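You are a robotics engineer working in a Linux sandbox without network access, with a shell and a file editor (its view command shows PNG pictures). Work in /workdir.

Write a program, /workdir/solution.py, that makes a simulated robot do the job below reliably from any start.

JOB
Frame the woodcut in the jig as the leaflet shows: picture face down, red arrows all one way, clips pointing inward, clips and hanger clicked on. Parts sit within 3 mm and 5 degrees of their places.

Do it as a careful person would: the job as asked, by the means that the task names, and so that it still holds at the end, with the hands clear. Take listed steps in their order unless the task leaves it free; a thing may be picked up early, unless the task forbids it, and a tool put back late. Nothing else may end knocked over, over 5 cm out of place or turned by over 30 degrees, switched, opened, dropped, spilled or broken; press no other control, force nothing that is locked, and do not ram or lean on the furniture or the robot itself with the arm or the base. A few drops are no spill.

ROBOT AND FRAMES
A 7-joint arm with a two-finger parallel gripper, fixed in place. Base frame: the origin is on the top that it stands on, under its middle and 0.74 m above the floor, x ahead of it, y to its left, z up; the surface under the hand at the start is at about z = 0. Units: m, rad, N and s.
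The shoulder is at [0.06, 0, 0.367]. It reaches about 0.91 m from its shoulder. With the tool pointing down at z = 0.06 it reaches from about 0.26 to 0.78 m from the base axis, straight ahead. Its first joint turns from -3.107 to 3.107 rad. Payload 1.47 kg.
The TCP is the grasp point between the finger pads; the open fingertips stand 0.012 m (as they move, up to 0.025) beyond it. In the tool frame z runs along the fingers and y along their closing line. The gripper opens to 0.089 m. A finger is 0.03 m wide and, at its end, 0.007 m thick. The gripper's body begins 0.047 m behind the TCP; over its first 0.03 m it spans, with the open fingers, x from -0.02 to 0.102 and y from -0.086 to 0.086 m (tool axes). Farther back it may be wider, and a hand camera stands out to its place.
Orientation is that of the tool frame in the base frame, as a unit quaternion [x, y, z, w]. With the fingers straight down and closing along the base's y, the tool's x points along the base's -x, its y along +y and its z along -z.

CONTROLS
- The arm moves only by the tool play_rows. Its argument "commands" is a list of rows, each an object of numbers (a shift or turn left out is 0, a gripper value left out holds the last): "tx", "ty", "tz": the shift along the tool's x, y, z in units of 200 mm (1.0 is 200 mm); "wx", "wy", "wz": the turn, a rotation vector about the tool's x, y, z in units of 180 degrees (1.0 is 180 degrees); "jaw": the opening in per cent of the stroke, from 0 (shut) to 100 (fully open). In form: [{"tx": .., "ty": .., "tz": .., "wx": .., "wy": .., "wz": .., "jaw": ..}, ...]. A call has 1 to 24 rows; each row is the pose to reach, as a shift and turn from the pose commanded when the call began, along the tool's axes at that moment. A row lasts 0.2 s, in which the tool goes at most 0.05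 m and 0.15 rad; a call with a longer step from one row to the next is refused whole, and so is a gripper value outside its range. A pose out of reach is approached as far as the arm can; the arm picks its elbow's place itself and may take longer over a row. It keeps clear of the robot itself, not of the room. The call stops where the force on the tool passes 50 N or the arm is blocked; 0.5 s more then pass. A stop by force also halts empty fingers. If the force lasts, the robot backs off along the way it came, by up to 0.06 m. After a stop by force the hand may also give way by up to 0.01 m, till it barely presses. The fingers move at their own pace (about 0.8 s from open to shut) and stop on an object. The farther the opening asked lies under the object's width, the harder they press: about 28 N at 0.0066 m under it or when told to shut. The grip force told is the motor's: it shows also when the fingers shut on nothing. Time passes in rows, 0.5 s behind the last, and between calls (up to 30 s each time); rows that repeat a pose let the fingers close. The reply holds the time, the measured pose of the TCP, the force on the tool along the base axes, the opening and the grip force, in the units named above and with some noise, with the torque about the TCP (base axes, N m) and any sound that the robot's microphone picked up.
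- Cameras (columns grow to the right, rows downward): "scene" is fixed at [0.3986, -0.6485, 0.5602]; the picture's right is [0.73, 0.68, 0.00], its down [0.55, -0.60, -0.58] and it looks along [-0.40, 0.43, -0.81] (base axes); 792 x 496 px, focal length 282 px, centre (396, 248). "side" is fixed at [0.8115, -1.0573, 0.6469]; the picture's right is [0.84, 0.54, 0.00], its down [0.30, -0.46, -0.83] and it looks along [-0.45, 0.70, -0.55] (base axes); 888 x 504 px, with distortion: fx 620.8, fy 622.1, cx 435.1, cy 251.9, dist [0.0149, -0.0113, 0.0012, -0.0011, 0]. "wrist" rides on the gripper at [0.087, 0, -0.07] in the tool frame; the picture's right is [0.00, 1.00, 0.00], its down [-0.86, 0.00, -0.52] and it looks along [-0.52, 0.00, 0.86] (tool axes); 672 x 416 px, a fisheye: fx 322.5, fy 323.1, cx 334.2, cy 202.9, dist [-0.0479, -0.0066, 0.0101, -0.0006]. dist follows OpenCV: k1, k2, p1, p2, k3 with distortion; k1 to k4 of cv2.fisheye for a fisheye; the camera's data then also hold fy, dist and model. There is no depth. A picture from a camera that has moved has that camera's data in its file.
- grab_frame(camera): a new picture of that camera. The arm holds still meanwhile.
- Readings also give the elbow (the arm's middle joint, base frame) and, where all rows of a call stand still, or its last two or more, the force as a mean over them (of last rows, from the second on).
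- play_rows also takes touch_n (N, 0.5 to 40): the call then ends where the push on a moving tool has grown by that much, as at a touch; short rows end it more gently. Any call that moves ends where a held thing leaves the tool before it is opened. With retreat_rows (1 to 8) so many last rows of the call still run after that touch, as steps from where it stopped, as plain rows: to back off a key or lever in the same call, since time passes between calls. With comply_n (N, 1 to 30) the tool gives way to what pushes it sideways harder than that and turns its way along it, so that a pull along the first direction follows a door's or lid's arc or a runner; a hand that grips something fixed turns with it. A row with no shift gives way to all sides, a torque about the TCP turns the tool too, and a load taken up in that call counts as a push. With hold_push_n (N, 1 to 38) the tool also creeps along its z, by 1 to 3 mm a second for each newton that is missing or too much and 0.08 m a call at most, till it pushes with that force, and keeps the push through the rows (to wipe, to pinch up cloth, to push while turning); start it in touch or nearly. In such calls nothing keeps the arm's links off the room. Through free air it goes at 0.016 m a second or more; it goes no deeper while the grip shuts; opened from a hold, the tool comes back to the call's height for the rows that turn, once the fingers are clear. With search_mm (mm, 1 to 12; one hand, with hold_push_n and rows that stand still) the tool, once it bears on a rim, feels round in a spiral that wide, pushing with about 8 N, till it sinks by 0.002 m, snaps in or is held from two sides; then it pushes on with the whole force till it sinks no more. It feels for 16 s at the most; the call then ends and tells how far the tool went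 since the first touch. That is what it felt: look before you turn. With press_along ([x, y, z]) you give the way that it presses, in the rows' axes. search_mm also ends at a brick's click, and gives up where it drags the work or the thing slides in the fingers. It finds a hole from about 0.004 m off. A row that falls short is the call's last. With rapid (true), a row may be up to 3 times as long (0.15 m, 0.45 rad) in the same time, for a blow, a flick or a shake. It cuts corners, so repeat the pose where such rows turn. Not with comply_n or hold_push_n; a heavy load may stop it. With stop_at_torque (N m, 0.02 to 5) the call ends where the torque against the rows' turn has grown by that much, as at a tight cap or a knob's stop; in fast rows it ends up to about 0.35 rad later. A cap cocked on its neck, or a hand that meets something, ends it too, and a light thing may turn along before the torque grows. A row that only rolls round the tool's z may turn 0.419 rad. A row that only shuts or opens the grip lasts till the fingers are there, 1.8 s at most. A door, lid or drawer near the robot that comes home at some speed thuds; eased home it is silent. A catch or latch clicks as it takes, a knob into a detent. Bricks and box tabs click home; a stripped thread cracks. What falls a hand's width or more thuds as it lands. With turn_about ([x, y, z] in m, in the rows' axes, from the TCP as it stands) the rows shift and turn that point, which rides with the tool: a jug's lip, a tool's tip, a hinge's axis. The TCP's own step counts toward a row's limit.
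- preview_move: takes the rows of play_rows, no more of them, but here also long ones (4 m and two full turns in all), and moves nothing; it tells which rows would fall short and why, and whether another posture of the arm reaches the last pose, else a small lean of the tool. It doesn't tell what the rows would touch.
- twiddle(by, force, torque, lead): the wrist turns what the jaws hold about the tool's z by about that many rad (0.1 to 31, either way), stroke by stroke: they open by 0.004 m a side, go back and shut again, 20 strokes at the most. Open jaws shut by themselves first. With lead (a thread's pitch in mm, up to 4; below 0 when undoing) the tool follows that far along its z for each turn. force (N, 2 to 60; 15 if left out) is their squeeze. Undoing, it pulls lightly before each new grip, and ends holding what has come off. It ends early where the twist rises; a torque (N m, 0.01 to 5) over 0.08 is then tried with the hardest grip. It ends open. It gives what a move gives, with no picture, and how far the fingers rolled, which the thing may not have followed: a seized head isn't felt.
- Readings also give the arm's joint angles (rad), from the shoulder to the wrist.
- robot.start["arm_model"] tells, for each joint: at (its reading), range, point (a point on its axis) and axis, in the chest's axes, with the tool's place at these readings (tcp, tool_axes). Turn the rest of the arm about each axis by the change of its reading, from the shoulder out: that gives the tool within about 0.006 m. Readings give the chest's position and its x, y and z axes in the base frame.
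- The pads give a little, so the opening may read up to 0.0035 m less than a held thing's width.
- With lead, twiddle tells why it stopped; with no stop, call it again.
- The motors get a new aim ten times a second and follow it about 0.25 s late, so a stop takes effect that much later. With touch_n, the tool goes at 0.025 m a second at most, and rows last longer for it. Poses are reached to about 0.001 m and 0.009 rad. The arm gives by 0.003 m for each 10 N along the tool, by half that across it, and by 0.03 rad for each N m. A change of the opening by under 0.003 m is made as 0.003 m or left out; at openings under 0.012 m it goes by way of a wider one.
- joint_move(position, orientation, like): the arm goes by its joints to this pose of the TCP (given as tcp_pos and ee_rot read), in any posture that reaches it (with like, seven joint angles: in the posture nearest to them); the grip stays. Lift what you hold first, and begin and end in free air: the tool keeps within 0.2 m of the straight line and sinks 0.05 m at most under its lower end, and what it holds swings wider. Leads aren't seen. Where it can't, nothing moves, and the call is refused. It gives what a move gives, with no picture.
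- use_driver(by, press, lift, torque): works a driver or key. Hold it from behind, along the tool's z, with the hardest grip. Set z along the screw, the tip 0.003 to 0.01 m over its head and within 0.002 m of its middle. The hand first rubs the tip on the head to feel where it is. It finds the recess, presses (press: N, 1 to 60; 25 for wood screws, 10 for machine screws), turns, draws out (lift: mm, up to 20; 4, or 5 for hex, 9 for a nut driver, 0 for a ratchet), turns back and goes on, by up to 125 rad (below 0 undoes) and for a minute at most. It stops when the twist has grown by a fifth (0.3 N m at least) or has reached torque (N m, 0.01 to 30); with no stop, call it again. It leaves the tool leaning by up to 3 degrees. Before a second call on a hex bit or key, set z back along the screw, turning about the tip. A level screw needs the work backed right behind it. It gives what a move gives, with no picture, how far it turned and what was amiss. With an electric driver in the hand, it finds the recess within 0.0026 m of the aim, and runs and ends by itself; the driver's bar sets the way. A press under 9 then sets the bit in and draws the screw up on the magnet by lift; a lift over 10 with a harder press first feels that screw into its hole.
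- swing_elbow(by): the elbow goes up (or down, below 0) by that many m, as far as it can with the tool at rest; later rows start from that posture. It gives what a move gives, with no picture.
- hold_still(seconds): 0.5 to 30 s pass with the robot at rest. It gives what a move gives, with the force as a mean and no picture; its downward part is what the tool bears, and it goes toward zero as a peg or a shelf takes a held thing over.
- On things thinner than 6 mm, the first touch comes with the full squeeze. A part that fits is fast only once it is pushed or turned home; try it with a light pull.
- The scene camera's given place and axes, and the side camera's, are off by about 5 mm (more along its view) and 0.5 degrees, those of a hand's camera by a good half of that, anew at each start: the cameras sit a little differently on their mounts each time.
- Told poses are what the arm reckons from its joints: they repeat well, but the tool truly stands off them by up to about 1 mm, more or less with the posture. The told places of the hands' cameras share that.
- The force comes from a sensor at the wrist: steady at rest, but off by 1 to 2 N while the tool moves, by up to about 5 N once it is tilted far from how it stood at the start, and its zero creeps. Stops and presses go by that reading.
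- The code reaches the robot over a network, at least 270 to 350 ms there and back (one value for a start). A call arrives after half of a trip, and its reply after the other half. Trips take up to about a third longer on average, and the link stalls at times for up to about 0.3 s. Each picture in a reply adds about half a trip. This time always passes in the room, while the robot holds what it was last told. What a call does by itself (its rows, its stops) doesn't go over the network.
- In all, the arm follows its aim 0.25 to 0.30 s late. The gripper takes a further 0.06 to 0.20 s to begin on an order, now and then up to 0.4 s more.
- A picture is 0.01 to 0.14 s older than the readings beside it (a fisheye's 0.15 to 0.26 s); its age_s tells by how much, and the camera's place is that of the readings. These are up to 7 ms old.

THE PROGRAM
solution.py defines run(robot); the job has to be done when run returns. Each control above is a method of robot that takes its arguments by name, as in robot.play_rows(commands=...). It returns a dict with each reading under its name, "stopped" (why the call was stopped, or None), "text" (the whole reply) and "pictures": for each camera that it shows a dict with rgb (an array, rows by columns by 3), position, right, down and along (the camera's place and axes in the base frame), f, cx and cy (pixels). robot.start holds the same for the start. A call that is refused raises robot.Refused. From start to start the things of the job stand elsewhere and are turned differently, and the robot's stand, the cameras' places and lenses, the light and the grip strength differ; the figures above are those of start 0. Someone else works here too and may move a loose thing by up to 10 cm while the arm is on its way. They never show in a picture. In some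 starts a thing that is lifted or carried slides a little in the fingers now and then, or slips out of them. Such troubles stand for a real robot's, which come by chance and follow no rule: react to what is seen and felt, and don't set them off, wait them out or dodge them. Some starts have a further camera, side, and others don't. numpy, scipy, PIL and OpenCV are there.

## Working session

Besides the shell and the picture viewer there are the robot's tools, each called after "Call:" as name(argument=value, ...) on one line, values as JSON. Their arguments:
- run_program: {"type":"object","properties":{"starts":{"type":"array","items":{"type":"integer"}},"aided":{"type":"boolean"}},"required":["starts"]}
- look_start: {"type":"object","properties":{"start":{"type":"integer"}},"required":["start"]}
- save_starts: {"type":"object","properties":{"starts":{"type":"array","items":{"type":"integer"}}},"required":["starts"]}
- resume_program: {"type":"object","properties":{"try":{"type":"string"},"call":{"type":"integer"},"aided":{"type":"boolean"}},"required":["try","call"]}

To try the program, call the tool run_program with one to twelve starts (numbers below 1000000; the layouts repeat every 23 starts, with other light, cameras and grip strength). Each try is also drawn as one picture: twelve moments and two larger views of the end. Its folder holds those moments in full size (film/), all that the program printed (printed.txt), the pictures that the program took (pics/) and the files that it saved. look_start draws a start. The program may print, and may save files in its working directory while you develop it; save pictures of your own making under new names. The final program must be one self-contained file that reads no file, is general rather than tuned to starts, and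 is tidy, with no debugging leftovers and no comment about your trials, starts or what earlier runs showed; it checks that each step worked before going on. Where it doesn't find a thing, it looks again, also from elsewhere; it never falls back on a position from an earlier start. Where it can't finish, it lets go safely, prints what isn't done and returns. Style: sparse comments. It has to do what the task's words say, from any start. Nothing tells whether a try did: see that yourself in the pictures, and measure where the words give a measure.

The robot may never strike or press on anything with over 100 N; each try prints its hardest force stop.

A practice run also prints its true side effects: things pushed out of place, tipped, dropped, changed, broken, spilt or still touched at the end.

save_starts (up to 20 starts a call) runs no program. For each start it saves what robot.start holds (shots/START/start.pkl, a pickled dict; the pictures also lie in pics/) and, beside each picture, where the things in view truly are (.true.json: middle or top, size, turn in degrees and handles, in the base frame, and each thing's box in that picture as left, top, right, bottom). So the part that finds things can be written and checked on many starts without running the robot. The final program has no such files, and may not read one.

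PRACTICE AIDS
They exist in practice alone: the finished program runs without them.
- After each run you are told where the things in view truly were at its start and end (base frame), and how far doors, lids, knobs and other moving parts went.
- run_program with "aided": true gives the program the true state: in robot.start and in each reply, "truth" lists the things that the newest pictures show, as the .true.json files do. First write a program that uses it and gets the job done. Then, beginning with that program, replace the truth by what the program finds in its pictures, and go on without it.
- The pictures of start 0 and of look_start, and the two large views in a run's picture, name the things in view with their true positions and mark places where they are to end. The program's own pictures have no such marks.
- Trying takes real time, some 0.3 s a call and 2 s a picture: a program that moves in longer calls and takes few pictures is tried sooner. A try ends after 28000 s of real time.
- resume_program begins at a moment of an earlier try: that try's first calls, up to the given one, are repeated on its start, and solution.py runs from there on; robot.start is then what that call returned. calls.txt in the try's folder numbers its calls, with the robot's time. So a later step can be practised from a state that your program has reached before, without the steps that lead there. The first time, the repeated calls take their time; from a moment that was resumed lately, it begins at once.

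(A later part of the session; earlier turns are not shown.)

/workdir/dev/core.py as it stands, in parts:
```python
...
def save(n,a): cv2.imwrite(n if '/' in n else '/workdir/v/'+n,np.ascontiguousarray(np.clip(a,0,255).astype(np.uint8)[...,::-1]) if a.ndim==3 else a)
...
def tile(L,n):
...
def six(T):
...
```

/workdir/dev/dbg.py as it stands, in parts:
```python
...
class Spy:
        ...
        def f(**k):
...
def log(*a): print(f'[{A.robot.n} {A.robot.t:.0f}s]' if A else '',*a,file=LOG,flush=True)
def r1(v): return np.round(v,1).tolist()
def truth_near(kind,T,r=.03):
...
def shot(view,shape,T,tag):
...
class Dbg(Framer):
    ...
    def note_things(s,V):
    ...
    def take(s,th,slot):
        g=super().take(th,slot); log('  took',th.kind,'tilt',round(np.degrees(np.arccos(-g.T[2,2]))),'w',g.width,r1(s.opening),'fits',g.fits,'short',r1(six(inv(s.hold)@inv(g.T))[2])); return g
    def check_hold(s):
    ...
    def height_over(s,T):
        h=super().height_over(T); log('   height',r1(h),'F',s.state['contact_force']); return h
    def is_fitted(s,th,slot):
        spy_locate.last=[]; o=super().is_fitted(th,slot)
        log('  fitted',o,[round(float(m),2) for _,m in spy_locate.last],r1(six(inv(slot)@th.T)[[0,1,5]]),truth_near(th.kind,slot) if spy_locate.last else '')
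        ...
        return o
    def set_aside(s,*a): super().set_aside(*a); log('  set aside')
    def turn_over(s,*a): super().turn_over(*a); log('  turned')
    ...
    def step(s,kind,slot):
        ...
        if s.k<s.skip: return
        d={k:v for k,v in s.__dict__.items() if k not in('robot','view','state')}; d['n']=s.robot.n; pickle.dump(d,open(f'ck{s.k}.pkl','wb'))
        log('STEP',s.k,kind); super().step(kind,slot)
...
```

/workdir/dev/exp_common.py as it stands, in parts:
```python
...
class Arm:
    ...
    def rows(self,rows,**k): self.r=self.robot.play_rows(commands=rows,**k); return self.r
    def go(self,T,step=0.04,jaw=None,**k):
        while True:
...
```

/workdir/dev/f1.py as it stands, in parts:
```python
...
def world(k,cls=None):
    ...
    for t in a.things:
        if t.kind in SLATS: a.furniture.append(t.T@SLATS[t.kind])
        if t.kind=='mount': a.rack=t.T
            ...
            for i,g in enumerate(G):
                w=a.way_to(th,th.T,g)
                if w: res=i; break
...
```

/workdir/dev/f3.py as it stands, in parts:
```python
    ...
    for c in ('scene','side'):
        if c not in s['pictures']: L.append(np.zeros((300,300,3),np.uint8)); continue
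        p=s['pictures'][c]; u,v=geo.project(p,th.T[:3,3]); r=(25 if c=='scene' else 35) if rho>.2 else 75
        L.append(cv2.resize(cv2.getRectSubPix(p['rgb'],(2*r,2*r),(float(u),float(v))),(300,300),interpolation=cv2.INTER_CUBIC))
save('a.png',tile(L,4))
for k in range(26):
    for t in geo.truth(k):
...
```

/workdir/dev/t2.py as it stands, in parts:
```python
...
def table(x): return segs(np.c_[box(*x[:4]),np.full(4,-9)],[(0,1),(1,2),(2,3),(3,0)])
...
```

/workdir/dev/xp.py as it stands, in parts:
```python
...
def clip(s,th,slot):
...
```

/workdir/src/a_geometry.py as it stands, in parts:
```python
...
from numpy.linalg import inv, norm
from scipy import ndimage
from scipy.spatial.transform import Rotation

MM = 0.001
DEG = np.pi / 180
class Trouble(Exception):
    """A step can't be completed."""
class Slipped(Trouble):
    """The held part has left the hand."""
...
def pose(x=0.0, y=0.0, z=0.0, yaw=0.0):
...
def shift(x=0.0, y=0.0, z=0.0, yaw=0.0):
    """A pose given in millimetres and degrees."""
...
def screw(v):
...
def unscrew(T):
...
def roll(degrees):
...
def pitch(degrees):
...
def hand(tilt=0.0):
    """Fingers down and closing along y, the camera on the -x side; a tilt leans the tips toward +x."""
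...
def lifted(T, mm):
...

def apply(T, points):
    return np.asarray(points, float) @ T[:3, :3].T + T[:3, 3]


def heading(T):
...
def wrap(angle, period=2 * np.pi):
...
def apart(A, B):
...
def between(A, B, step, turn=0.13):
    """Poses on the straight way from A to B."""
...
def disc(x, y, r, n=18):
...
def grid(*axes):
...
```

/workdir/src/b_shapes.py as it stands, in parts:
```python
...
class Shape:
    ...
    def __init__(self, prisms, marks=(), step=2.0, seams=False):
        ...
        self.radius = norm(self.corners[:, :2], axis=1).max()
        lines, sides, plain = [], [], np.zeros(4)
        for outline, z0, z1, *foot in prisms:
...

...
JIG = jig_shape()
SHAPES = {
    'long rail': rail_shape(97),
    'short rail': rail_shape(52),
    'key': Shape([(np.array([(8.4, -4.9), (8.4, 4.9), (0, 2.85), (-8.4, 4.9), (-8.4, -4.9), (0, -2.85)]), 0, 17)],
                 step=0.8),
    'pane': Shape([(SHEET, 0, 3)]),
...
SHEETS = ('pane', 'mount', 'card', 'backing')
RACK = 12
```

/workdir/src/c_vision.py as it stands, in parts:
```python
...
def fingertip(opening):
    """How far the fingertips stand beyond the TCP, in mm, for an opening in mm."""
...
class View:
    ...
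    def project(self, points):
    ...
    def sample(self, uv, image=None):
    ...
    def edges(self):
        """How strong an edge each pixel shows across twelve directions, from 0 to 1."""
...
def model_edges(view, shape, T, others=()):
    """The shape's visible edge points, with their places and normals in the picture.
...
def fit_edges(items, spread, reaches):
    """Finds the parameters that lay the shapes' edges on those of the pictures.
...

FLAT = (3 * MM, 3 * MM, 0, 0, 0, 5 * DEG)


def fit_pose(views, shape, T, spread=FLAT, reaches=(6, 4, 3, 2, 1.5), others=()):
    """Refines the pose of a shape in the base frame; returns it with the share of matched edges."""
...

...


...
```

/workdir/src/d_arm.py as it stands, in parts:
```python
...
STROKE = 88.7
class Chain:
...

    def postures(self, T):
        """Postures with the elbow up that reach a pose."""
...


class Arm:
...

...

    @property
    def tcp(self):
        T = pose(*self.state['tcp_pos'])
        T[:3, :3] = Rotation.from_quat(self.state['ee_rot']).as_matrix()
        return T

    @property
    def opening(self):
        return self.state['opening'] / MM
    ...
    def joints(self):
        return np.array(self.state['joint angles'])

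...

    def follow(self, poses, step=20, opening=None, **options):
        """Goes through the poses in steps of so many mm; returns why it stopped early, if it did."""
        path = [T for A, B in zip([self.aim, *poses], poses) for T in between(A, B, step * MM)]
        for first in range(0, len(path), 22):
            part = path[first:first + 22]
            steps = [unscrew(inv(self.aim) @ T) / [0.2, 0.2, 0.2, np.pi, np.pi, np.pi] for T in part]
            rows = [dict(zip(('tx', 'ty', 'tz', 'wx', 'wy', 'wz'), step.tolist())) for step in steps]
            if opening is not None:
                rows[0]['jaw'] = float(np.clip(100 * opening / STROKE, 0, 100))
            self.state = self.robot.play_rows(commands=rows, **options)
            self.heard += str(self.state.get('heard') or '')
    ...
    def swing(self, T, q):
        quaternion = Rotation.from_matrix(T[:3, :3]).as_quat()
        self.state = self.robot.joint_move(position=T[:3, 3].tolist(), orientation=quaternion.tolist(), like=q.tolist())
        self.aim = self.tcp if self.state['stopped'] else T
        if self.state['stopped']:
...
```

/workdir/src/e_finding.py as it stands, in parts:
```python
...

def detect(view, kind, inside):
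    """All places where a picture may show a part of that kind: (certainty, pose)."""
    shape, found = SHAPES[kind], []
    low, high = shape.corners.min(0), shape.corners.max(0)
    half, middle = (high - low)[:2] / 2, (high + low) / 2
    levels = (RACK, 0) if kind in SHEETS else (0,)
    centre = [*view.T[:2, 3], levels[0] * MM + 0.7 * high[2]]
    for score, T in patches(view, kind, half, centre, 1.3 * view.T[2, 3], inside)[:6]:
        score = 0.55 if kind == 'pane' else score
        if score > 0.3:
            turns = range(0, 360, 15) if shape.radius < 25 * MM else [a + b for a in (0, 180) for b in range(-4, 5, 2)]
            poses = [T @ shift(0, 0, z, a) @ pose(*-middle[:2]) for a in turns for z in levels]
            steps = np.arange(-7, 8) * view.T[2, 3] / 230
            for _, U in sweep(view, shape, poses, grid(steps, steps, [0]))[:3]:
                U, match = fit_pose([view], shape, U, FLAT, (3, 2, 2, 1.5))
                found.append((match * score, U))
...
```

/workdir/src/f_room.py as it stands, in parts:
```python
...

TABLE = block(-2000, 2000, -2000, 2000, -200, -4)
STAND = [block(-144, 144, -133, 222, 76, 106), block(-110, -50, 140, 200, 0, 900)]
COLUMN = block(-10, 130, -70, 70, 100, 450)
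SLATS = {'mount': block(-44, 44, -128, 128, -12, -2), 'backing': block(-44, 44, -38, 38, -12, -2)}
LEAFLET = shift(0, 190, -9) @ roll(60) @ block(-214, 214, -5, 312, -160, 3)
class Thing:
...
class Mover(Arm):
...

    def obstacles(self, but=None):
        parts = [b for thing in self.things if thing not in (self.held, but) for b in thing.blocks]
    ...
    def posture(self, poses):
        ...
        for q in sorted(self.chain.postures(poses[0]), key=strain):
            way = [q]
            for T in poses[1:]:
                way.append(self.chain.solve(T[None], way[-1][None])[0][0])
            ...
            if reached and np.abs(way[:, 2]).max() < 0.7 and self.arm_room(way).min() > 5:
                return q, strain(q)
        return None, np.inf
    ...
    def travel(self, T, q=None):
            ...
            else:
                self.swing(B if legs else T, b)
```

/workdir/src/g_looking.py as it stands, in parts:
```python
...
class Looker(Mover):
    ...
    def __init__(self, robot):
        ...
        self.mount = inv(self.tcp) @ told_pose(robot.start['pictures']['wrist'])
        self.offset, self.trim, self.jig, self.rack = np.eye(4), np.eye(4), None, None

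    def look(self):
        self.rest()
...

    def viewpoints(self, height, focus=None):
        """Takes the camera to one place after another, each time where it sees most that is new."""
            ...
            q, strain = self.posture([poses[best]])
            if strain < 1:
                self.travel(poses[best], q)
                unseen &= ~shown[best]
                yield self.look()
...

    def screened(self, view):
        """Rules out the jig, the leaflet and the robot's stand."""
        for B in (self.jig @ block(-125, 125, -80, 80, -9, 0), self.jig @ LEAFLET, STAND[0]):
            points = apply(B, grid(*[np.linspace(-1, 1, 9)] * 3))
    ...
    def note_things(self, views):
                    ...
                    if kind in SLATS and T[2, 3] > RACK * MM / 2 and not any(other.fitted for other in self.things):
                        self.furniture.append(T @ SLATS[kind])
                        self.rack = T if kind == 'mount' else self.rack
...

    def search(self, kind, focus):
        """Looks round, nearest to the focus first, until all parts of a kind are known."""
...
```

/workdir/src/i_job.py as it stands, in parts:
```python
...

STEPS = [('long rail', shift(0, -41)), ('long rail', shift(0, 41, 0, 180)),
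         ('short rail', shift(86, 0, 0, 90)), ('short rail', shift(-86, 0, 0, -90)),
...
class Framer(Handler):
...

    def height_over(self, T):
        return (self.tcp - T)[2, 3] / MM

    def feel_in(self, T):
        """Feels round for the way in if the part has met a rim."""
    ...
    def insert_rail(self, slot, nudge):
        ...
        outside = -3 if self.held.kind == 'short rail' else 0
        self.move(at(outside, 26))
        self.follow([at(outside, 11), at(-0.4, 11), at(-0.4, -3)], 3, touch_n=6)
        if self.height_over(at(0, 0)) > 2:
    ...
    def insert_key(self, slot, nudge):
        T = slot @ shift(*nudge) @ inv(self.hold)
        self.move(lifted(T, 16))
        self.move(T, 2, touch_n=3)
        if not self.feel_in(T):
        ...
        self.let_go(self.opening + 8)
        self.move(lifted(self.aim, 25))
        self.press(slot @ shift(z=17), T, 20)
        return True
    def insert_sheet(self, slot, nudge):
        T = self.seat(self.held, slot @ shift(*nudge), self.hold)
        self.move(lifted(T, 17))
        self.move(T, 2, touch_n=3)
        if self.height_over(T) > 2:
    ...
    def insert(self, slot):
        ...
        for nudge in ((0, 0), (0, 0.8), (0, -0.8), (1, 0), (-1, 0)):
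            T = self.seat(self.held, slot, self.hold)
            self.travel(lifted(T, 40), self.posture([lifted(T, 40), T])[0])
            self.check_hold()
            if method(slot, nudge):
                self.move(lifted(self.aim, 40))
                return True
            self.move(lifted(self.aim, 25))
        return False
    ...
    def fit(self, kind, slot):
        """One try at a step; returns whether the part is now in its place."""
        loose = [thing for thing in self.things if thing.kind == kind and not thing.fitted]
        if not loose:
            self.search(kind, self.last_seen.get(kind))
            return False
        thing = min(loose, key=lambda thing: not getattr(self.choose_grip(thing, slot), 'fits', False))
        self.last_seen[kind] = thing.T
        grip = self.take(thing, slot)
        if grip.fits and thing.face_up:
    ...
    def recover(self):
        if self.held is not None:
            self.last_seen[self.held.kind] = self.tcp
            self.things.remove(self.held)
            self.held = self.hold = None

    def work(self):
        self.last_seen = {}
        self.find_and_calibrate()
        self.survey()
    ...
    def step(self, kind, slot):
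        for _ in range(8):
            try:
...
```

```bash
cd /workdir/src; python3 - <<'E'
def edit(f,*pairs):
    s=open(f).read()
    for a,b in pairs:
        assert a in s,(f,a)
        s=s.replace(a,b)
    open(f,'w').write(s)
edit('a_geometry.py',('from scipy import ndimage\n','from scipy import ndimage, sparse\nfrom scipy.sparse.csgraph import dijkstra\n'),
('def apply(T','''def moved(T, v):
    """T shifted along the base axes and turned about them, round its own origin."""
    U = screw([0, 0, 0, *v[3:]]) @ T
    U[:3, 3] = T[:3, 3] + v[:3]
    return U


def turned(T, degrees):
    return moved(T, [0, 0, 0, 0, 0, degrees * DEG])


def apply(T'''))
edit('b_shapes.py',("        lines, sides, plain","        self.middle = (self.corners.min(0) + self.corners.max(0)) / 2\n        self.small = self.radius < 25 * MM\n        lines, sides, plain"),
("RACK = 12","""RACK = 12
TIPPED = {'key': [roll(90), pitch(90)],
          'clip': [roll(180)] + [pitch(-90) @ shift(yaw=a) for a in (-100, -60, -20, 20, 60, 100)],
          'hanger': [roll(90), roll(-90), roll(180)],
          'long rail': [roll(90), roll(-115)], 'short rail': [roll(90), roll(-115)]}"""))
s=open('c_vision.py').read()
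s=s[:s.index('def fit_pose(')]+'''def fit_pose(views, shape, T, spread=FLAT, reaches=(3, 2, 2, 1.5), others=()):
    """Refines the pose of a shape in the base frame; returns it with the share of matched edges."""
    def item(view):
        camera = inv(view.T)
        return view, shape, lambda x: camera @ moved(T, x), [(s, camera @ U) for s, U in others]

    x, match = fit_edges([item(view) for view in views], spread, reaches)
    return moved(T, x), match


def sweep(views, shape, poses, shifts, others=()):
    """Tries each pose with each shift; returns the best of each with its score, best first."""
    found = []
    for T in poses:
        scores = np.zeros(len(shifts))
        for view in views:
            camera, (height, width) = inv(view.T), view.valid.shape
            points, uv, normals = model_edges(view, shape, camera @ T, [(s, camera @ U) for s, U in others])
            if len(uv) > 10:
                some = slice(None, None, 1 + len(uv) // 150)
                points, uv, normals = apply(T, points[some]), uv[some], normals[some]
                slopes = np.array([view.project(points + step) - uv for step in np.eye(3) * MM]) / MM
                u, v = np.round(uv + np.tensordot(shifts, slopes, 1)).astype(int).T
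                way = np.round(np.arctan2(normals[:, 1:], normals[:, :1]) / (15 * DEG)).astype(int) % 12
                scores += view.edges[way, v.clip(0, height - 1), u.clip(0, width - 1)].mean(0)
        found.append((scores.max() / len(views), pose(*shifts[scores.argmax()]) @ T))
    return sorted(found, key=lambda item: -item[0])


def locate(view, shape, T, reach=10, turn=8, others=()):
    """Searches within so many mm and degrees of a pose; returns the best fit and its match."""
    pixel = norm(view.T[:3, 3] - T[:3, 3]) / view.f[0]
    steps = np.linspace(-reach, reach, 2 * int(reach * MM / pixel / 1.3) + 3) * MM
    angles = np.linspace(-turn, turn, 2 * int(turn * DEG * shape.radius / pixel / 2.5) + 3)
    rough = sweep([view], shape, [turned(T, a) for a in angles], grid(steps, steps, [0]), others)
    return max((fit_pose([view], shape, U, others=others) for _, U in rough[:2]), key=lambda fit: fit[1])
'''
s=s.replace("FLAT = (3 * MM, 3 * MM, 0, 0, 0, 5 * DEG)","FLAT = (3 * MM, 3 * MM, 0, 0, 0, 5 * DEG)\nFREE = (3 * MM, 3 * MM, 3 * MM, 8 * DEG, 8 * DEG, 8 * DEG)")
open('c_vision.py','w').write(s)
edit('e_finding.py',("sweep(view, shape","sweep([view], shape"),("fit_pose([view], shape, U, FLAT, (3, 2, 2, 1.5))","fit_pose([view], shape, U)"),
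("if shape.radius < 25 * MM else","if shape.small else"),
("""    low, high = shape.corners.min(0), shape.corners.max(0)
    half, middle = (high - low)[:2] / 2, (high + low) / 2
    levels = (RACK, 0) if kind in SHEETS else (0,)
    centre = [*view.T[:2, 3], levels[0] * MM + 0.7 * high[2]]
    for score, T in patches(view, kind, half, centre, 1.3 * view.T[2, 3], inside)[:6]:
""","""    levels = (RACK, 0) if kind in SHEETS else (0,)
    for score, T in suspects(view, kind, levels[0] * MM, inside):
"""),("pose(*-middle[:2])","pose(*-shape.middle[:2])"),
("def detect(","""def suspects(view, kind, level, inside):
    shape = SHAPES[kind]
    centre = [*view.T[:2, 3], level + 1.4 * shape.middle[2]]
    return patches(view, kind, np.ptp(shape.corners, axis=0)[:2] / 2, centre, 1.3 * view.T[2, 3], inside)[:6]


def strike_out(view, known):
    \"\"\"Takes the edges of known things, given as (shape, pose), out of a picture's edge map.\"\"\"
    camera, free = inv(view.T), np.ones(view.valid.shape, np.uint8)
    known = [(shape, camera @ T) for shape, T in known]
    for shape, T in known:
        near = [(s, U) for s, U in known if U is not T and norm((U - T)[:3, 3]) < s.radius + shape.radius]
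        _, uv, normals = model_edges(view, shape, T, near)
        along = normals[:, ::-1] * [3, -3]
        cv2.polylines(free, np.stack([uv - along, uv + along], 1).round().astype(np.int32), False, 0, 4)
    view.edges = view.edges * free


def detect("""))
edit('d_arm.py',("""        self.state = self.robot.joint_move(position=T[:3, 3].tolist(), orientation=quaternion.tolist(), like=q.tolist())
""","""        self.state = self.robot.joint_move(position=T[:3, 3].tolist(), orientation=quaternion.tolist(), like=q.tolist())
"""),("    def postures(","""    def track(self, q, poses):
        \"\"\"The postures in which the arm goes on from q through the poses, or None if it can't.\"\"\"
        way = [q]
        for T in poses:
            q, miss = self.solve(T[None], way[-1][None])
            if miss[0] > 1e-3 or abs(q[0, 2]) > 0.7:
                return None
            way.append(q[0])
        return np.array(way)

    def postures("""))
s=open('f_room.py').read()
s=s.replace("-200, -4)","-200, 0)").replace("SLATS = {'mount': block(-44, 44, -128, 128, -12, -2), 'backing': block(-44, 44, -38, 38, -12, -2)}","SLATS = {kind: np.array([block(35 * k, 44.5 * k, -half, half, -RACK, 0) for k in (1, -1)])\n         for kind, half in (('mount', 127), ('backing', 37))}")
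s=s.replace("""    @property
    def racked(self):
        return self.T[2, 3] > RACK * MM / 2
""","""    @property
    def racked(self):
        return self.T[2, 3] > RACK * MM / 2

    @property
    def tilt(self):
        return np.arccos(np.clip(self.T[2, 2], -1, 1)) / DEG
""")
a=s.index("            way = [q]\n"); b=s.index("                return q, strain(q)")
s=s[:a]+"            way = self.chain.track(q, poses)\n            if way is not None and self.arm_room(way).min() > 5:\n"+s[b:]
s=s.replace("""            else:
                self.swing(B if legs else T, b)""","""                continue
            try:
                self.swing(B if legs else T, b)
            except self.robot.Refused:
                self.go([*self.chain.forward(np.linspace(a, b, 20))[0][1:-1], B if legs else T])""")
s=s.replace("    def obstacles(","""    def go(self, poses, step=20):
        if self.follow(list(poses), step):
            raise Trouble('the arm was stopped on its way')

    def obstacles(""")
s+='''
    def relief(self, cell):
        """A plan of how high things stand, with the base's axis in its middle."""
        n = int(1 / cell)
        plan = np.zeros((2 * n + 1, 2 * n + 1), np.float32)
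        for points in sorted((apply(B, CUBE) for B in self.obstacles()[1:]), key=lambda p: p[:, 2].max()):
            cv2.fillConvexPoly(plan, cv2.convexHull(np.int32(np.round(points[:, 1::-1] / cell) + n)), points[:, 2].max())
        return plan

    def route(self, start, end, radius):
        """A short way across the table that keeps off the things on it and within easy reach."""
        cell = 10 * MM
        plan = self.relief(cell)
        n = len(plan)
        points = (grid(np.arange(n), np.arange(n)) - n // 2) * cell
        from_things, from_walls = (ndimage.distance_transform_edt(plan < z).ravel() * cell for z in (0.001, 0.07))
        reach = norm(points - self.chain.points[0, :2], axis=1)
        cost = (1 + 8 * ramp(from_things, radius + 0.025, radius) + 12 * (from_things == 0)
                + 30 * ramp(from_walls, 0.13, 0) ** 2 + 30 * ramp(np.abs(reach - 0.47), 0.2, 0.3))
        steps = [(i * n + j, np.hypot(i, j)) for i in range(3) for j in range(-2, 3) if np.gcd(i, j) == 1 and i * n + j > 0]
        graph = sparse.diags([length * (cost[k:] + cost[:-k]) for k, length in steps], [k for k, _ in steps]).tocsr()
        first, last = (norm(points - p, axis=1).argmin() for p in (start, end))
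        before, nodes = dijkstra(graph, False, last, True)[1], [first]
        while nodes[-1] != last:
            nodes.append(before[nodes[-1]])
        corners = np.array([start, *points[nodes[1:-1]], end])
        along = np.r_[0, np.cumsum(norm(np.diff(corners, axis=0), axis=1))]
        even = np.linspace(0, along[-1], max(12, int(along[-1] / (9 * MM))))
        return np.c_[np.interp(even, along, corners[:, 0]), np.interp(even, along, corners[:, 1])]

    def carry(self, way):
        """Takes the held part to the start of a way: slowly, low and, where it can, over bare table."""
        middle = self.hold @ pose(*self.held.shape.middle)
        A, B = self.aim @ middle, way[0] @ middle
        route = self.route(A[:2, 3], B[:2, 3], min(self.held.shape.radius, 35 * MM))
        ends = self.hand_room([self.aim, way[0]], self.opening, self.hold)
        needed = np.minimum(10, (ends - 0.5 + 200 * norm(route[:, None] - route[[0, -1]], axis=2)).min(1))
        levels = np.arange(0, 200, 4) * MM
        spin = wrap(heading(way[0]) - heading(self.aim))
        for spin in (spin, spin - 2 * np.pi * np.sign(spin)):
            lean = unscrew(pose(yaw=-spin) @ B @ inv(A))[3:]
            poses = np.array([pose(*p, 0, u * spin) @ screw([0, 0, 0, *u * lean]) @ pose(*-A[:3, 3]) @ self.aim
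                              for p, u in zip(route, ramp(np.linspace(0, 1, len(route)), 0.15, 0.8))])
            free = np.array([self.hand_room(pose(z=z) @ poses, self.opening, self.hold) >= needed for z in levels])
            heights = ndimage.maximum_filter1d(levels[free.argmax(0)], 3)
            poses[:, 2, 3] += heights
            ahead = [np.maximum(T, U, where=np.eye(4, k=1) * [0, 0, 0, 1] > 0, out=T.copy())
                     for T, U in zip(poses, [*poses[1:], poses[-1]])]
            path = [*ahead[:-1:2], poses[-1], way[0]]
            dense = [T for U, V in zip([self.aim, *path], path) for T in between(U, V, 8 * MM)]
            postures = self.chain.track(self.joints, dense[::2] + way)
            if (postures is not None and self.arm_room(postures).min() > 5
                    and self.hand_room(dense, self.opening, self.hold).min() > min(4, ends.min() - 1)):
                return self.go(path)
        self.travel(way[0], self.posture(way)[0])
'''
s=s.replace("TABLE = ","CUBE = grid([-1, 1], [-1, 1], [-1, 1])\nTABLE = ")
s=s.replace("""            heights = ndimage.maximum_filter1d(levels[free.argmax(0)], 3)
            poses[:, 2, 3] += heights
            ahead = [np.maximum(T, U, where=np.eye(4, k=1) * [0, 0, 0, 1] > 0, out=T.copy())
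                     for T, U in zip(poses, [*poses[1:], poses[-1]])]
            path = [*ahead[:-1:2], poses[-1], way[0]]
""","""            poses[:, 2, 3] += ndimage.maximum_filter1d(levels[free.argmax(0)], 5)
            path = [*poses[:-1:2], poses[-1], way[0]]
""")
open('f_room.py','w').write(s)

s=open('g_looking.py').read()
s=s.replace("self.furniture.append(T @ SLATS[kind])","self.furniture += list(T @ SLATS[kind])")
s=s.replace("""            if strain < 1:
                self.travel(poses[best], q)
                unseen""","""            if strain < 1 and self.try_travel(poses[best], q):
                unseen""")
s=s.replace("    def viewpoints(","""    def try_travel(self, T, q):
        try:
            self.travel(T, q)
        except Trouble:
            return False
        return True

    def viewpoints(""")
s=s.replace("def screened(self, view):\n        \"\"\"Rules out the jig, the leaflet and the robot's stand.\"\"\"\n        for B in (self.jig @ block(-125, 125, -80, 80, -9, 0), self.jig @ LEAFLET, STAND[0]):",
"def screened(self, view, jig=True):\n        \"\"\"Rules out the leaflet, the robot's stand and, if asked, the jig.\"\"\"\n        for B in [self.jig @ LEAFLET, STAND[0]] + [self.jig @ block(-125, 125, -80, 80, -9, 0)] * jig:")
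s=s[:s.index('    def search(')]+'''    def known_shapes(self, T, radius):
        near = [(JIG, self.jig)] + [(thing.shape, thing.T) for thing in self.things]
        return [(shape, U) for shape, U in near if apart(T, U) < radius + shape.radius]

    def views_round(self, point, distance):
        """Pictures of a point from up to three sides."""
        poses = [pose(*point, yaw * DEG) @ hand(tilt) @ shift(-10, 0, -distance)
                 for tilt in (0, -20, -45, -60) for yaw in range(0, 360, 30)]
        poses = [(T, *self.posture([T])) for T, room in zip(poses, self.hand_room(poses, self.opening)) if room > 15]
        poses, views = [(T, q) for T, q, strain in poses if strain < 1], []
        while poses and len(views) < 3:
            gains = [min([apart(T @ self.mount, view.T) for view in views], default=0) - 0.1 * T[2, 2] for T, _ in poses]
            if self.try_travel(*poses.pop(np.argmax(gains))):
                views.append(self.screened(self.look(), jig=False))
        return views

    def examine(self, kind, focus):
        """Looks closely round a pose for a part, which may have tipped over or lie on something."""
        shape = SHAPES[kind]
        plan = self.relief(2 * MM)

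        def level(points, size=1):
            i, j = np.moveaxis(np.int32(np.round(np.clip(points[..., :2], -1, 1) / (2 * MM))) + len(plan) // 2, -1, 0)
            return ndimage.maximum_filter(plan * (plan < 0.07), size)[i, j]

        def resting(T, z):
            return pose(z=z - apply(T, shape.corners)[:, 2].min()) @ T

        centre = apply(focus, shape.middle)
        views = self.views_round([*centre[:2], level(centre)], 100 if shape.small else 150)
        if not views:
            return False
        for view in views:
            strike_out(view, self.known_shapes(focus, 0.25))
        rests, steps = [np.eye(4), *TIPPED.get(kind, [])], np.arange(-7, 8) * MM
        if shape.small:
            points = grid(np.arange(-45, 46), np.arange(-45, 46), [0]).reshape(91, 91, 3) * 2 * MM + centre
            points[..., 2] = level(points) + 7 * MM
            busy = sum(view.sample(view.project(points), cv2.GaussianBlur(view.edges.max(0) ** 2, (0, 0), 9)) ** 0.5
                       for view in views)
            peaks = np.argwhere(np.nan_to_num(busy) == ndimage.maximum_filter(np.nan_to_num(busy), 9))
            seeds = [pose(*points[i, j]) for i, j in sorted(peaks, key=lambda p: -busy[tuple(p)])[:5]]
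            turns = range(0, 180 if kind == 'key' else 360, 15)
        else:
            seeds = [pose(*centre, heading(focus))]
            seeds += [T for view in views for _, T in suspects(view, kind, level(centre, 15), lambda p: True)[:2]]
            turns, steps = [a + b for a in (0, 180) for b in range(-10, 11, 2)], np.arange(-18, 19, 1.2) * MM
        fits = []
        for seed in seeds:
            poses = [resting(turned(seed, a) @ rest @ pose(*-shape.middle), z) for a in turns for rest in rests
                     for z in {level(seed[:3, 3], size) for size in (1, 7 if shape.small else 35)}]
            others = self.known_shapes(seed, shape.radius + 0.02)
            for _, T in sweep(views, shape, poses, grid(steps, steps, [0]))[:5]:
                T, match = fit_pose(views, shape, T, FREE, (6, 4, 3, 2, 2, 1.5), others)
                fits.append((match * sweep(views, shape, [T], np.zeros((1, 3)), others)[0][0], T))
        certainty, T = max(fits, key=lambda fit: fit[0])
        if certainty < 0.08:
            return False
        thing = Thing(kind, T @ roll(180) @ shift(z=-17) if kind == 'key' and T[2, 2] < -0.5 else T)
        if thing.tilt < 4:
            thing.T = pose(*thing.T[:2, 3], max(0, thing.T[2, 3]), heading(thing.T))
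        self.things.append(self.read_face(thing, views[0]))
        return True

    def read_face(self, thing, view):
        """Notes which face of the card is up, and turns a card's or backing's pose by its arrow."""
        if thing.kind in ('card', 'backing'):
            share, side = red_print(view, thing.T)
            thing.face_up = thing.kind == 'card' and share > 0.1
            if side < 0 and not thing.face_up:
                thing.T = fit_pose([view], thing.shape, thing.T @ shift(yaw=180))[0]
        return thing

    def search(self, kind, focus):
        """Finds a missing part: first close round where it was last, then ever farther off."""
        self.move(lifted(self.aim, max(0, 100 - self.aim[2, 3] / MM) * (self.hand_room([lifted(self.aim, 40)], STROKE) > 2)[0]))
        self.jaws(STROKE)
        if focus is not None and self.examine(kind, focus):
            return
        tried = [] if focus is None else [focus]
        for height in (200, 150):
            for view in self.viewpoints(height, focus):
                self.note_things([self.screened(view)])
                if kind not in self.missing():
                    return
                for score, T in suspects(view, kind, 0, self.on_table):
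                    if score > 0.4 and not self.known_shapes(T, 0) and all(apart(T, U) > 0.05 for U in tried):
                        tried.append(T)
                        if self.examine(kind, T):
                            return
        if not self.examine(kind, self.jig):
            raise Trouble(f'a {kind} was not found')
'''
open('g_looking.py','w').write(s)
E
cat > h_gripping.py <<'E'


# Gripping

class Grip:
    """A way to take a part: the hand's pose in the part's frame, the part's width there and the opening.

    A grip that fits will do for the part's next step; any other only serves to fetch it. A flush
    grip is taken with the fingertips down on whatever the part lies on."""

    def __init__(self, place, tilt, width, opening, fits=False, flush=False):
        self.T, self.width, self.opening, self.fits, self.flush = place @ tips(width, tilt), width, opening, fits, flush


def grips_of(thing):
    """All grips for a part, best first."""
    if thing.tilt > 40:
        return grips_when_tipped(thing)
    kind, grips = thing.kind, []
    if thing.face_up and thing.racked:
        grips += [Grip(shift(yaw=end) @ shift(74, 0, 1.25) @ hand(tilt) @ shift(-8, 0, 8) @ inv(hand(tilt)),
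                       tilt, 58, 70, True) for tilt in (-35, -45, -28) for end in (0, 180)]
    for tilt in (0, -15, -30, -45, 15, 25, -60):
        upright = tilt == 0
        if 'rail' in kind:
            aside = 30 if kind == 'long rail' else 12
            grips += [Grip(shift(x, 0, 12, turn), tilt, 22, opening, upright)
                      for x in (0, aside, -aside) for opening in (40, 31) for turn in (0, 180)]
        elif kind == 'key':
            grips += [Grip(shift(0, 0, z, turn) @ shift(x), tilt, width, width + play, upright)
                      for x in ((0, 7, -7) if upright else (0,)) for z in ((12,) if upright else (5, 11.5))
                      for turn, width in ((0, 9.5), (180, 9.5), (90, 16.5), (270, 16.5)) for play in (16, 8)]
        elif kind == 'clip':
            grips += [Grip(shift(0, 0, 3.5, 22.5 + 45 * k) @ shift(x), tilt, 12.1, opening, upright)
                      for x in ((0, 8, -8) if upright else (0,)) for k in (3, 4, 0, 7, 2, 5, 1, 6)
                      for opening in (26, 20)]
        elif kind == 'hanger':
            grips += [Grip(shift(x, 0, 3.5 if upright else 1.5, turn), tilt, 10.1, opening, upright and x == 0)
                      for x in (0, 14, -14) for opening in (26, 18) for turn in (0, 180)]
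            grips += [Grip(shift(x, 0, 1.5, turn), tilt, 44, 54) for turn in (90, 270) for x in (0,)]
        elif thing.racked:
            grips += [Grip(shift(yaw=end) @ shift(x, 0, -2.5 if upright else -6, turn), tilt, 58, opening, not thing.face_up)
                      for x in ((62.5, 68) if upright else (65,)) for opening in (70, 65)
                      for turn in (0, 180) for end in (0, 180)]
    if kind in SHEETS:
        grips += [Grip(shift(yaw=end) @ shift(x, 0, 0, turn), 0, 58, 66, x > 50 and not thing.face_up, True)
                  for x in (59, 66, 40, 20, 0) for turn in (0, 180) for end in (0, 180)]
        grips += [Grip(shift(yaw=end) @ shift(60), tilt, 58, 66, False, True) for tilt in (-10, -25) for end in (0, 180)]
    if 'rail' in kind:
        grips += [Grip(shift(0, 0, 22.5, turn), -45, 4.9, 20) for turn in range(0, 360, 30)]
    if kind == 'backing':
        grips += [Grip(shift(0, 8.2, 3.5, turn), tilt, 35.8, 48) for tilt in (0, -30, -45, -60) for turn in (90, 270)]
    if kind == 'clip':
        grips += [Grip(shift(0, 0, z, turn) @ shift(x), 0, 12.5, 20) for z, x in ((3.5, 12), (3.5, -12), (8.8, 0))
                  for turn in range(0, 360, 15)]
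    for grip in grips:
        grip.fits = grip.fits and thing.tilt < 4
    return sorted(grips, key=lambda grip: not grip.fits)


def grips_when_tipped(thing):
    """First the grips in which leaning the hand far over stands the part up, then any others."""
    shape, up, (X, Y, Z) = thing.shape, thing.T[2, :3], np.eye(3)
    clamps = {'key': [(X, 16.5), (Y, 9.5), (Z, 17)], 'hanger': [(X, 44), (Y, 10.1), (Z, 9.5)],
              'clip': [(Z, 11)] + [(np.r_[d, 0], 12.5) for d in ([Y[:2]] if up[2] < -0.7 else disc(0, 0, 1, 24)[:12])]}
    clamps = sorted(clamps.get(thing.kind, [(Y, 22), (Z, 22)]), key=lambda clamp: abs(clamp[0] @ up))
    body = shape.corners[:48] if thing.kind == 'clip' else shape.corners
    righting, others = [], []
    for y, width in [(sign * axis, width) for axis, width in clamps[:3] for sign in (1, -1) if abs(axis @ up) < 0.6]:
        x = np.cross(y, up) / norm(np.cross(y, up))
        F = pose(*((body.min(0) + body.max(0)) / 2 if shape.small else [25 * MM, 0, 11 * MM]))
        F[:3, :3] = np.c_[x, y, np.cross(x, y)]
        low, high = (extreme(apply(inv(F), body), 0) / MM for extreme in (np.min, np.max))
        if thing.kind == 'key' and abs(x[2]) > 0.7:
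            righting.append(Grip(F @ shift(high[0] - 27, 0, low[2] + 0.8), 12, width, width + 10))
        elif shape.small and (x[2] < -0.7 or up[2] < -0.7 and x[0] < 0.7):
            inset = 3.5 if thing.kind == 'clip' and up[2] > -0.7 else 0
            righting.append(Grip(F @ shift(high[0] - 15 - inset, 0, low[2] + 1.5), 0, width, width + 10))
        others += [(abs(tilt), Grip(F @ shift(aside, 0, z), tilt, width, width + play))
                   for tilt in (0, -25, -45) for z in ((low[2] + 2, high[2] - 4) if shape.small else (2,))
                   for aside in (0, 9, -9) for play in (12, 6)]
    return righting + [grip for _, grip in sorted(others, key=lambda item: item[0])]


def approaches(T):
    """Ways down to a pose: from straight above, or along the fingers where something overhangs."""
    yield [lifted(T, z) for z in (50, 30, 12, 0)]
    if T[2, 2] > -0.95:
        yield [lifted(T @ shift(z=-back), 8) for back in (75, 50, 25, 0)] + [T]


def pivot_path(tilt):
    """The hand's way while a hanging card's lower end drags on the table and the card tips onto its face."""
    def clear(lean, slope):
        while 148 * np.sin(slope * DEG) + 70 * np.cos(lean * DEG) - 118 * np.sin(lean * DEG) < 28:
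            lean -= 1
        return lean

    lean, path = next(t for t in range(85, 0, -1) if clear(t, 180 - t + tilt) == t), []
    for u, slope in zip(np.linspace(0, 1, 25), np.linspace(180 - lean + tilt, 5, 25)):
        lean = clear(min(lean, 85 * (1 - u) ** 0.7), slope)
        path.append(shift(-148 * np.cos(slope * DEG) - 30 * u ** 0.7, 0, 148 * np.sin(slope * DEG))
                    @ hand(lean) @ shift(7, 0, 8 - fingertip(58)))
    return np.array(path)


class Handler(Looker):
    """Picks parts up, turns them over and sets them down."""

    def way_to(self, thing, T, opening):
        """A free way for the hand to a pose at a part, with the posture to begin it in."""
        for way in approaches(T):
            if self.hand_room([lifted(U, 2.5) for U in way], opening, but=thing).min() > 2:
                q, _ = self.posture(way)
                if q is not None:
                    return way, q
        return None

    def choose_grip(self, thing, slot):
        """The best grip that can be had where the part lies, or None."""
        makeshift = None
        for grip in grips_of(thing):
            if makeshift and not grip.fits:
                break
            if self.way_to(thing, thing.T @ grip.T, grip.opening):
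                grip.fits = grip.fits and (thing.face_up or self.can_fit(thing, slot, inv(grip.T)))
                if grip.fits:
                    return grip
                makeshift = makeshift or grip
        return makeshift

    def can_fit(self, thing, slot, hold):
        T = self.seat(thing, slot, hold)
        way = [lifted(T, z) for z in (50, 30, 0)]
        return self.hand_room(way[:2], 70, but=thing).min() > 2 and self.posture(way)[0] is not None

    def seat(self, thing, slot, hold):
        """Where the hand lets go of a part. A sheet goes in far end first, the fingers staying above the rails."""
        if thing.kind not in SHEETS:
            return slot @ inv(hold)
        x, _, z = apply(inv(hold), grid([-15, 15], [0], [fingertip(58)]) * MM).T / MM
        end, rise = np.sign(x.sum()), 23.5 - (slot - self.jig)[2, 3] / MM - z
        angle = np.arcsin(rise / (end * x + 74)).max() / DEG
        return slot @ shift(-74 * end) @ pitch(-end * angle) @ shift(74 * end) @ inv(hold)

    def look_at(self, thing, way):
        """A close picture of a part, with the hand turned as at the end of a way."""
        T = way[-1].copy()
        T[:3, 3] = thing.T[:3, 3] - T[:3, :3] @ [0.01, 0, 0.068 + 0.5 * thing.shape.radius]
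        q = self.posture([T])[0] if self.hand_room([T], self.opening) > 12 else None
        self.travel(*((way[0], self.posture(way)[0]) if q is None else (T, q)))
        return self.look()

    def forget(self, thing, why):
        self.things.remove(thing)
        self.last_seen[thing.kind] = thing.T
        return Trouble(why)

    def sight(self, thing, view):
        """Updates a loose part from a close picture."""
        poses, reach, turn = [thing.T], 10, 15 if thing.shape.small else 5
        if thing.kind in SHEETS and thing.T[2, 3] < 15 * MM:
            poses, reach = [lifted(thing.T, z - thing.T[2, 3] / MM) for z in (RACK, 0)], 20
        if thing.kind == 'hanger':
            poses.append(thing.T @ shift(yaw=180))
        T, match = max((locate(view, thing.shape, T, reach, turn) for T in poses), key=lambda fit: fit[1])
        if match < 0.3:
            raise self.forget(thing, f'the {thing.kind} is no longer where it was')
        thing.T = T
        self.read_face(thing, view)

    def take(self, thing, slot):
        """Looks at a part, grips it and lifts it; returns the grip."""
        seen_as = None
        for _ in range(4):
            grip = self.choose_grip(thing, slot)
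            if grip is None:
                raise self.forget(thing, f'the {thing.kind} is out of reach')
            way, q = self.way_to(thing, thing.T @ grip.T, grip.opening)
            if thing.tilt > 4 or seen_as is not None and norm(unscrew(inv(seen_as) @ way[-1])[3:]) < 20 * DEG:
                break
            self.jaws(grip.opening + 8)
            self.sight(thing, self.look_at(thing, way))
            seen_as = way[-1]
        self.jaws(grip.opening)
        self.travel(way[0], q)
        self.go(way[1:2])
        growth = fingertip(grip.width) - fingertip(grip.opening)
        if self.follow(way[2:] + [lifted(way[-1], -(2.5 + growth) * grip.flush)], 4, touch_n=4):
            self.move(lifted(self.tcp, growth - 0.3))
        if self.height_over(way[-1]) < 2.5:
            self.jaws(0)
        if abs(self.opening - grip.width) > 2.5:
            self.jaws(grip.opening)
            self.go(way[-2::-1])
            raise self.forget(thing, f'the grip on the {thing.kind} failed')
        self.held, self.hold = thing, inv(lifted(way[-1], self.height_over(way[-1]))) @ thing.T
        self.go(way[-2::-1] if len(way) > 4 else way[-2:-1], 10)
        return grip

    def height_over(self, T):
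        return (self.tcp - T)[2, 3] / MM

    def let_go(self, opening):
        self.held.T = self.tcp @ self.hold
        self.held = self.hold = None
        self.jaws(opening)

    def free_spots(self, footprint, near):
        """Places on the bare table, well within reach, where a box has room round it; best first."""
        spots = np.array([shift(x, y, 0, yaw) for x, y, yaw in
                          grid(np.arange(-600, 650, 40), np.arange(-600, 650, 40), np.arange(0, 360, 30))
                          if 320 < norm([x - 60, y]) < 620])
        spots = spots[self.on_table(apply(footprint, CUBE) @ spots[:, :3, :3].swapaxes(1, 2) + spots[:, None, :3, 3]).all(1)]
        room = distances((spots @ footprint)[:, None], self.obstacles()[1:], 45)
        effort = norm((spots - near)[:, :2, 3], axis=1) + 0.1 * norm((spots - near)[:, :2, 1], axis=1) - 0.012 * room
        return spots[np.argsort(effort)][room[np.argsort(effort)] > 8]

    def as_upright_as_can_be(self):
        """How to set a tipped part down, relative to a spot on the table."""
        leans = [hand(), hand(-30), hand(-62)] + [hand() @ roll(a) for a in (55, -55) if 'rail' in self.held.kind]
        rise = np.array([(T @ self.hold)[2, 2] for T in leans])
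        T = leans[np.argmax((np.abs(rise) if self.held.kind == 'key' else rise) - 0.05 * np.arange(len(leans)))]
        points = [apply(T @ self.hold, self.held.shape.corners), *(apply(T @ B, CUBE) for B in hand_blocks(self.opening + 10))]
        return pose(*-apply(T @ self.hold, self.held.shape.middle)[:2], -np.vstack(points)[:, 2].min()) @ T @ self.hold

    def set_aside(self, grip, slot):
        """Puts the held part down where a better grip can be had."""
        thing, now, tipped = self.held, self.aim @ self.hold, self.held.tilt > 40
        if thing.face_up:
            spots = [self.rack @ shift(0, y, 0, yaw) for y in (0, -90, 90) for yaw in (0, 180)]
            spots = [T for T in spots if all(apart(T, other.T) > 0.06 for other in self.things if other is not thing)]
        else:
            rest = self.as_upright_as_can_be() if tipped else np.eye(4)
            corners = apply(rest, thing.shape.corners) / MM
            spots = self.free_spots(block(*np.c_[corners.min(0), corners.max(0)].ravel()), now @ inv(rest)) @ rest
        for T in spots[:300]:
            thing.T = T
            found = self.way_to(thing, T @ inv(self.hold), grip.opening)
            if found and (tipped or getattr(self.choose_grip(thing, slot), 'fits', False)):
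                break
        else:
            raise Trouble(f'there is no room for the {thing.kind}')
        way = found[0]
        self.carry(way[-2:] if len(way) == 4 else way)
        self.follow(way[-2:] + [lifted(way[-1], -6)], 3, touch_n=3)
        self.move(lifted(self.aim, max(0, fingertip(grip.opening) - fingertip(grip.width)) + 0.3))
        self.let_go(grip.opening)
        self.go(way[-2::-1] if not tipped else [way[-1] @ shift(z=-30), way[0] @ shift(z=-30)])
        thing.T = T
        if tipped:
            self.forget(thing, '')

    def turn_over(self, grip):
        """Lets the card's free end catch on the table, and lays the card down on its other side."""
        card, path = self.held, pivot_path(-np.arccos(-grip.T[2, 2]) / DEG)
        for site in self.free_spots(block(-195, 15, -45, 45, 0, 30), self.aim):
            way = [lifted(site @ path[0], 15), *site @ path[::4]]
            if self.hand_room(way[:6], 58).min() > 15 and self.posture(way)[1] < 1:
                break
        else:
            raise Trouble('there is no room to turn the card over')
        self.carry(way)
        self.go(site @ path)
        self.move(lifted(self.aim, -10), 2, touch_n=3)
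        self.let_go(68)
        self.move(lifted(self.aim, 50))
        card.T, card.face_up = site @ shift(-104, 0, 0, 180), False
E
python3 - <<'E'
def edit(f,*pairs):
    s=open(f).read()
    for a,b in pairs:
        assert a in s,(f,a)
        s=s.replace(a,b)
    open(f,'w').write(s)
edit('h_gripping.py',("            grips += [Grip(shift(x, 0, 1.5, turn), tilt, 44, 54) for turn in (90, 270) for x in (0,)]","            grips += [Grip(shift(0, 0, 1.5, turn) @ shift(x), tilt, 44, 54) for x in (0, 11, -11) for turn in (90, 270)]"))
edit('g_looking.py',("np.eye(4), np.eye(4), None, None\n","np.eye(4), np.eye(4), None, None\n        self.last_seen = {}\n"))
edit('f_room.py',("    def go(self","""    def follow(self, poses, step=20, opening=None, **options):
        stopped = super().follow(poses, step, opening, **options)
        self.check_held()
        return stopped

    def check_held(self):
        if self.held is not None and self.opening < 2:
            raise Slipped('the part has slipped out')

    def go(self"""))
edit('i_job.py',("""    def height_over(self, T):
        return (self.tcp - T)[2, 3] / MM

""",""),
("""            T = self.seat(self.held, slot, self.hold)
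            self.travel(lifted(T, 40), self.posture([lifted(T, 40), T])[0])
            self.check_hold()
""","""            T = self.seat(self.held, slot, self.hold)
            way = [lifted(T, z) for z in range(12, 60, 3)]
            way = [way[np.argmax(self.hand_room(way, self.opening, self.hold) > 5)], T]
            if apart(self.aim, way[0]) > 10 * MM:
                self.carry(way)
            self.check_hold()
"""),
("            self.move(lifted(self.aim, 25))\n        return False","            self.move(lifted(self.aim, -self.height_over(way[0])))\n        return False"),
("""        self.move(at(outside, 26))
        self.follow([at(outside, 11)""","""        self.move(at(outside, (inv(slot) @ self.aim @ self.hold)[2, 3] / MM))
        self.follow([at(outside, 11)"""),
("        self.move(lifted(T, 16))\n","        self.move(lifted(T, 15))\n"),
("        self.move(lifted(T, 17))\n","        self.move(lifted(T, self.height_over(T)))\n"),
("""        loose = [thing for thing in self.things if thing.kind == kind and not thing.fitted]
        if not loose:
            self.search(kind, self.last_seen.get(kind))
            return False
""","""        while self.missing():
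            lost = self.missing()[0]
            self.search(lost, self.last_seen.get(lost))
        loose = [thing for thing in self.things if thing.kind == kind and not thing.fitted]
"""),
("        self.last_seen[kind] = thing.T\n",""),
("""            self.last_seen[self.held.kind] = self.tcp
            self.things.remove(self.held)
            self.held = self.hold = None
""","""            self.held.T = self.tcp @ self.hold
            self.forget(self.held, '')
            self.held = self.hold = None
"""),("        self.last_seen = {}\n",""),("range(8)","range(14)"))
edit('../dev/dbg.py',("    def set_aside(","""    def carry(s,way):
        t=time.time(); n=s.robot.n; z=[]; s.fell_back=False; super().carry(way)
        if s.fell_back: log('  carry FELL BACK')
    def travel(s,*a): s.fell_back=True; return super().travel(*a)
    def views_round(s,*a):
        s.vs=super().views_round(*a); return s.vs
    def examine(s,kind,focus):
        t=time.time(); things=copy.copy(s.things); o=super().examine(kind,focus); th=s.things[-1]
        pickle.dump(dict(kind=kind,focus=focus,jig=s.jig,furniture=s.furniture,things=[(t.kind,t.T,t.fitted) for t in things],truth=s.robot.truth,views=[{k:(x.astype(np.uint8) if k=='rgb' else x) for k,x in v.__dict__.items() if k!='edges'} for v in s.vs]),open(f'exam{s.robot.n}.pkl','wb'))
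        log('  EXAMINE',kind,o,round(time.time()-t),'s',*((r1(six(inv(s.jig)@th.T)[:3]),'tilt',round(th.tilt),'off',round(apart(th.T,focus)/MM),truth_near(kind,th.T)) if o else ()))
        if o:
            for v in s.vs: shot(v,th.shape,th.T,'exam')
        return o
    def set_aside("""),("'view','state')","'view','state','vs')"),
("h=super().height_over(T); log(","h=super().height_over(T)\n        if sys._getframe(1).f_code.co_name in('take','insert'): return h\n        log("),
("r1(six(inv(s.hold)@inv(g.T))[2])","r1(six(inv(s.hold)@inv(g.T))[2]),'part tilt',round(th.tilt)"))
edit('../dev/f1.py',("a.furniture.append(t.T@SLATS[t.kind])","a.furniture+=list(t.T@SLATS[t.kind])"),("a.way_to(th,th.T,g)","a.way_to(th,th.T@g.T,g.opening)"))
E
cd ../dev; cat > m8.py <<'E'
# dry run of carry planning with a mock arm
from f1 import *
from f2 import plan
class Mock(Framer):
    def follow(s,poses,step=20,opening=None,**o):
        path=[T for A,B in zip([s.aim,*poses],poses) for T in between(A,B,step*MM)]
        w=s.chain.track(s.joints,path); s.trace=path
        s.put(poses[-1],w[-1] if w is not None else s.joints,opening); s.rows+=len(path)
    def put(s,T,q,opening=None):
        s.aim=T; s.state=dict(s.state,tcp_pos=T[:3,3],ee_rot=Rotation.from_matrix(T[:3,:3]).as_quat()); s.state['joint angles']=q
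        if opening is not None: s.state['opening']=(opening or s.w)*MM
    def swing(s,T,q): s.put(T,q); s.swung=True
    def look(s): pass
    def sight(s,*a): pass
    def choose_grip(s,*a):
        g=super().choose_grip(*a)
        if g and s.held is None: s.w=g.width
        return g
    def carry(s,way):
        s.swung=False; s.rows=0; t=time.time(); super().carry(way); s.notes.append((s.held.kind,s.swung,s.rows,time.time()-t))
        if not s.swung: s.paths.append(np.array([(T@s.hold)[:3,3] for T in s.trace]))
    def insert(s,slot):
        T=s.seat(s.held,slot,s.hold); way=[lifted(T,z) for z in range(12,60,3)]; way=[way[np.argmax(s.hand_room(way,s.opening,s.hold)>5)],T]
        s.carry(way); s.held=s.hold=None; s.move(lifted(s.aim,40)); return True
    def is_fitted(s,th,slot): th.T=slot; return True
    def missing(s): return []
L=[]
for k in map(int,sys.argv[1:]):
    a=world(k,Mock); a.notes=[]; a.paths=[]; a.rows=0; im=plan(a,None,500,.5,a.jig[:2,3]+[.05,0]); t=time.time(); err=''
    try:
        for kind,slot in STEPS[:-1]:
            for i in range(4):
                if a.fit(kind,a.jig@slot): break
            else: err+=' stuck '+kind
    except Trouble as e: err=str(e)
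    print(k,round(time.time()-t),'s fell back',[n[0] for n in a.notes if n[1]],'rows',np.percentile([n[2] for n in a.notes],[50,100]),'max z',round(max(p[:,2].max() for p in a.paths)/MM),err)
    for p in a.paths:
        c=a.jig[:2,3]+[.05,0]; uv=np.c_[250-(p[:,1]-c[1])*500,250-(p[:,0]-c[0])*500].astype(int)
        for u,v,z in zip(uv,uv[1:],p[:,2]): cv2.line(im,tuple(u.tolist()),tuple(v.tolist()),(int(min(255,z*4000)),int(max(0,200-z*4000)),0))
    L.append(im)
save('a.png',tile(L[:6],3))
E
timeout 550 python3 m8.py 0 1 2 3 9 12
```

```text
0 10 s fell back ['card'] rows [29.5 56. ] max z 59 
1 13 s fell back ['card'] rows [32. 62.] max z 59 
2 13 s fell back ['card'] rows [24. 48.] max z 59 
3 15 s fell back ['card'] rows [28. 72.] max z 59 
9 13 s fell back ['card'] rows [32. 60.] max z 59 
12 10 s fell back [] rows [30. 54.] max z 100 
```

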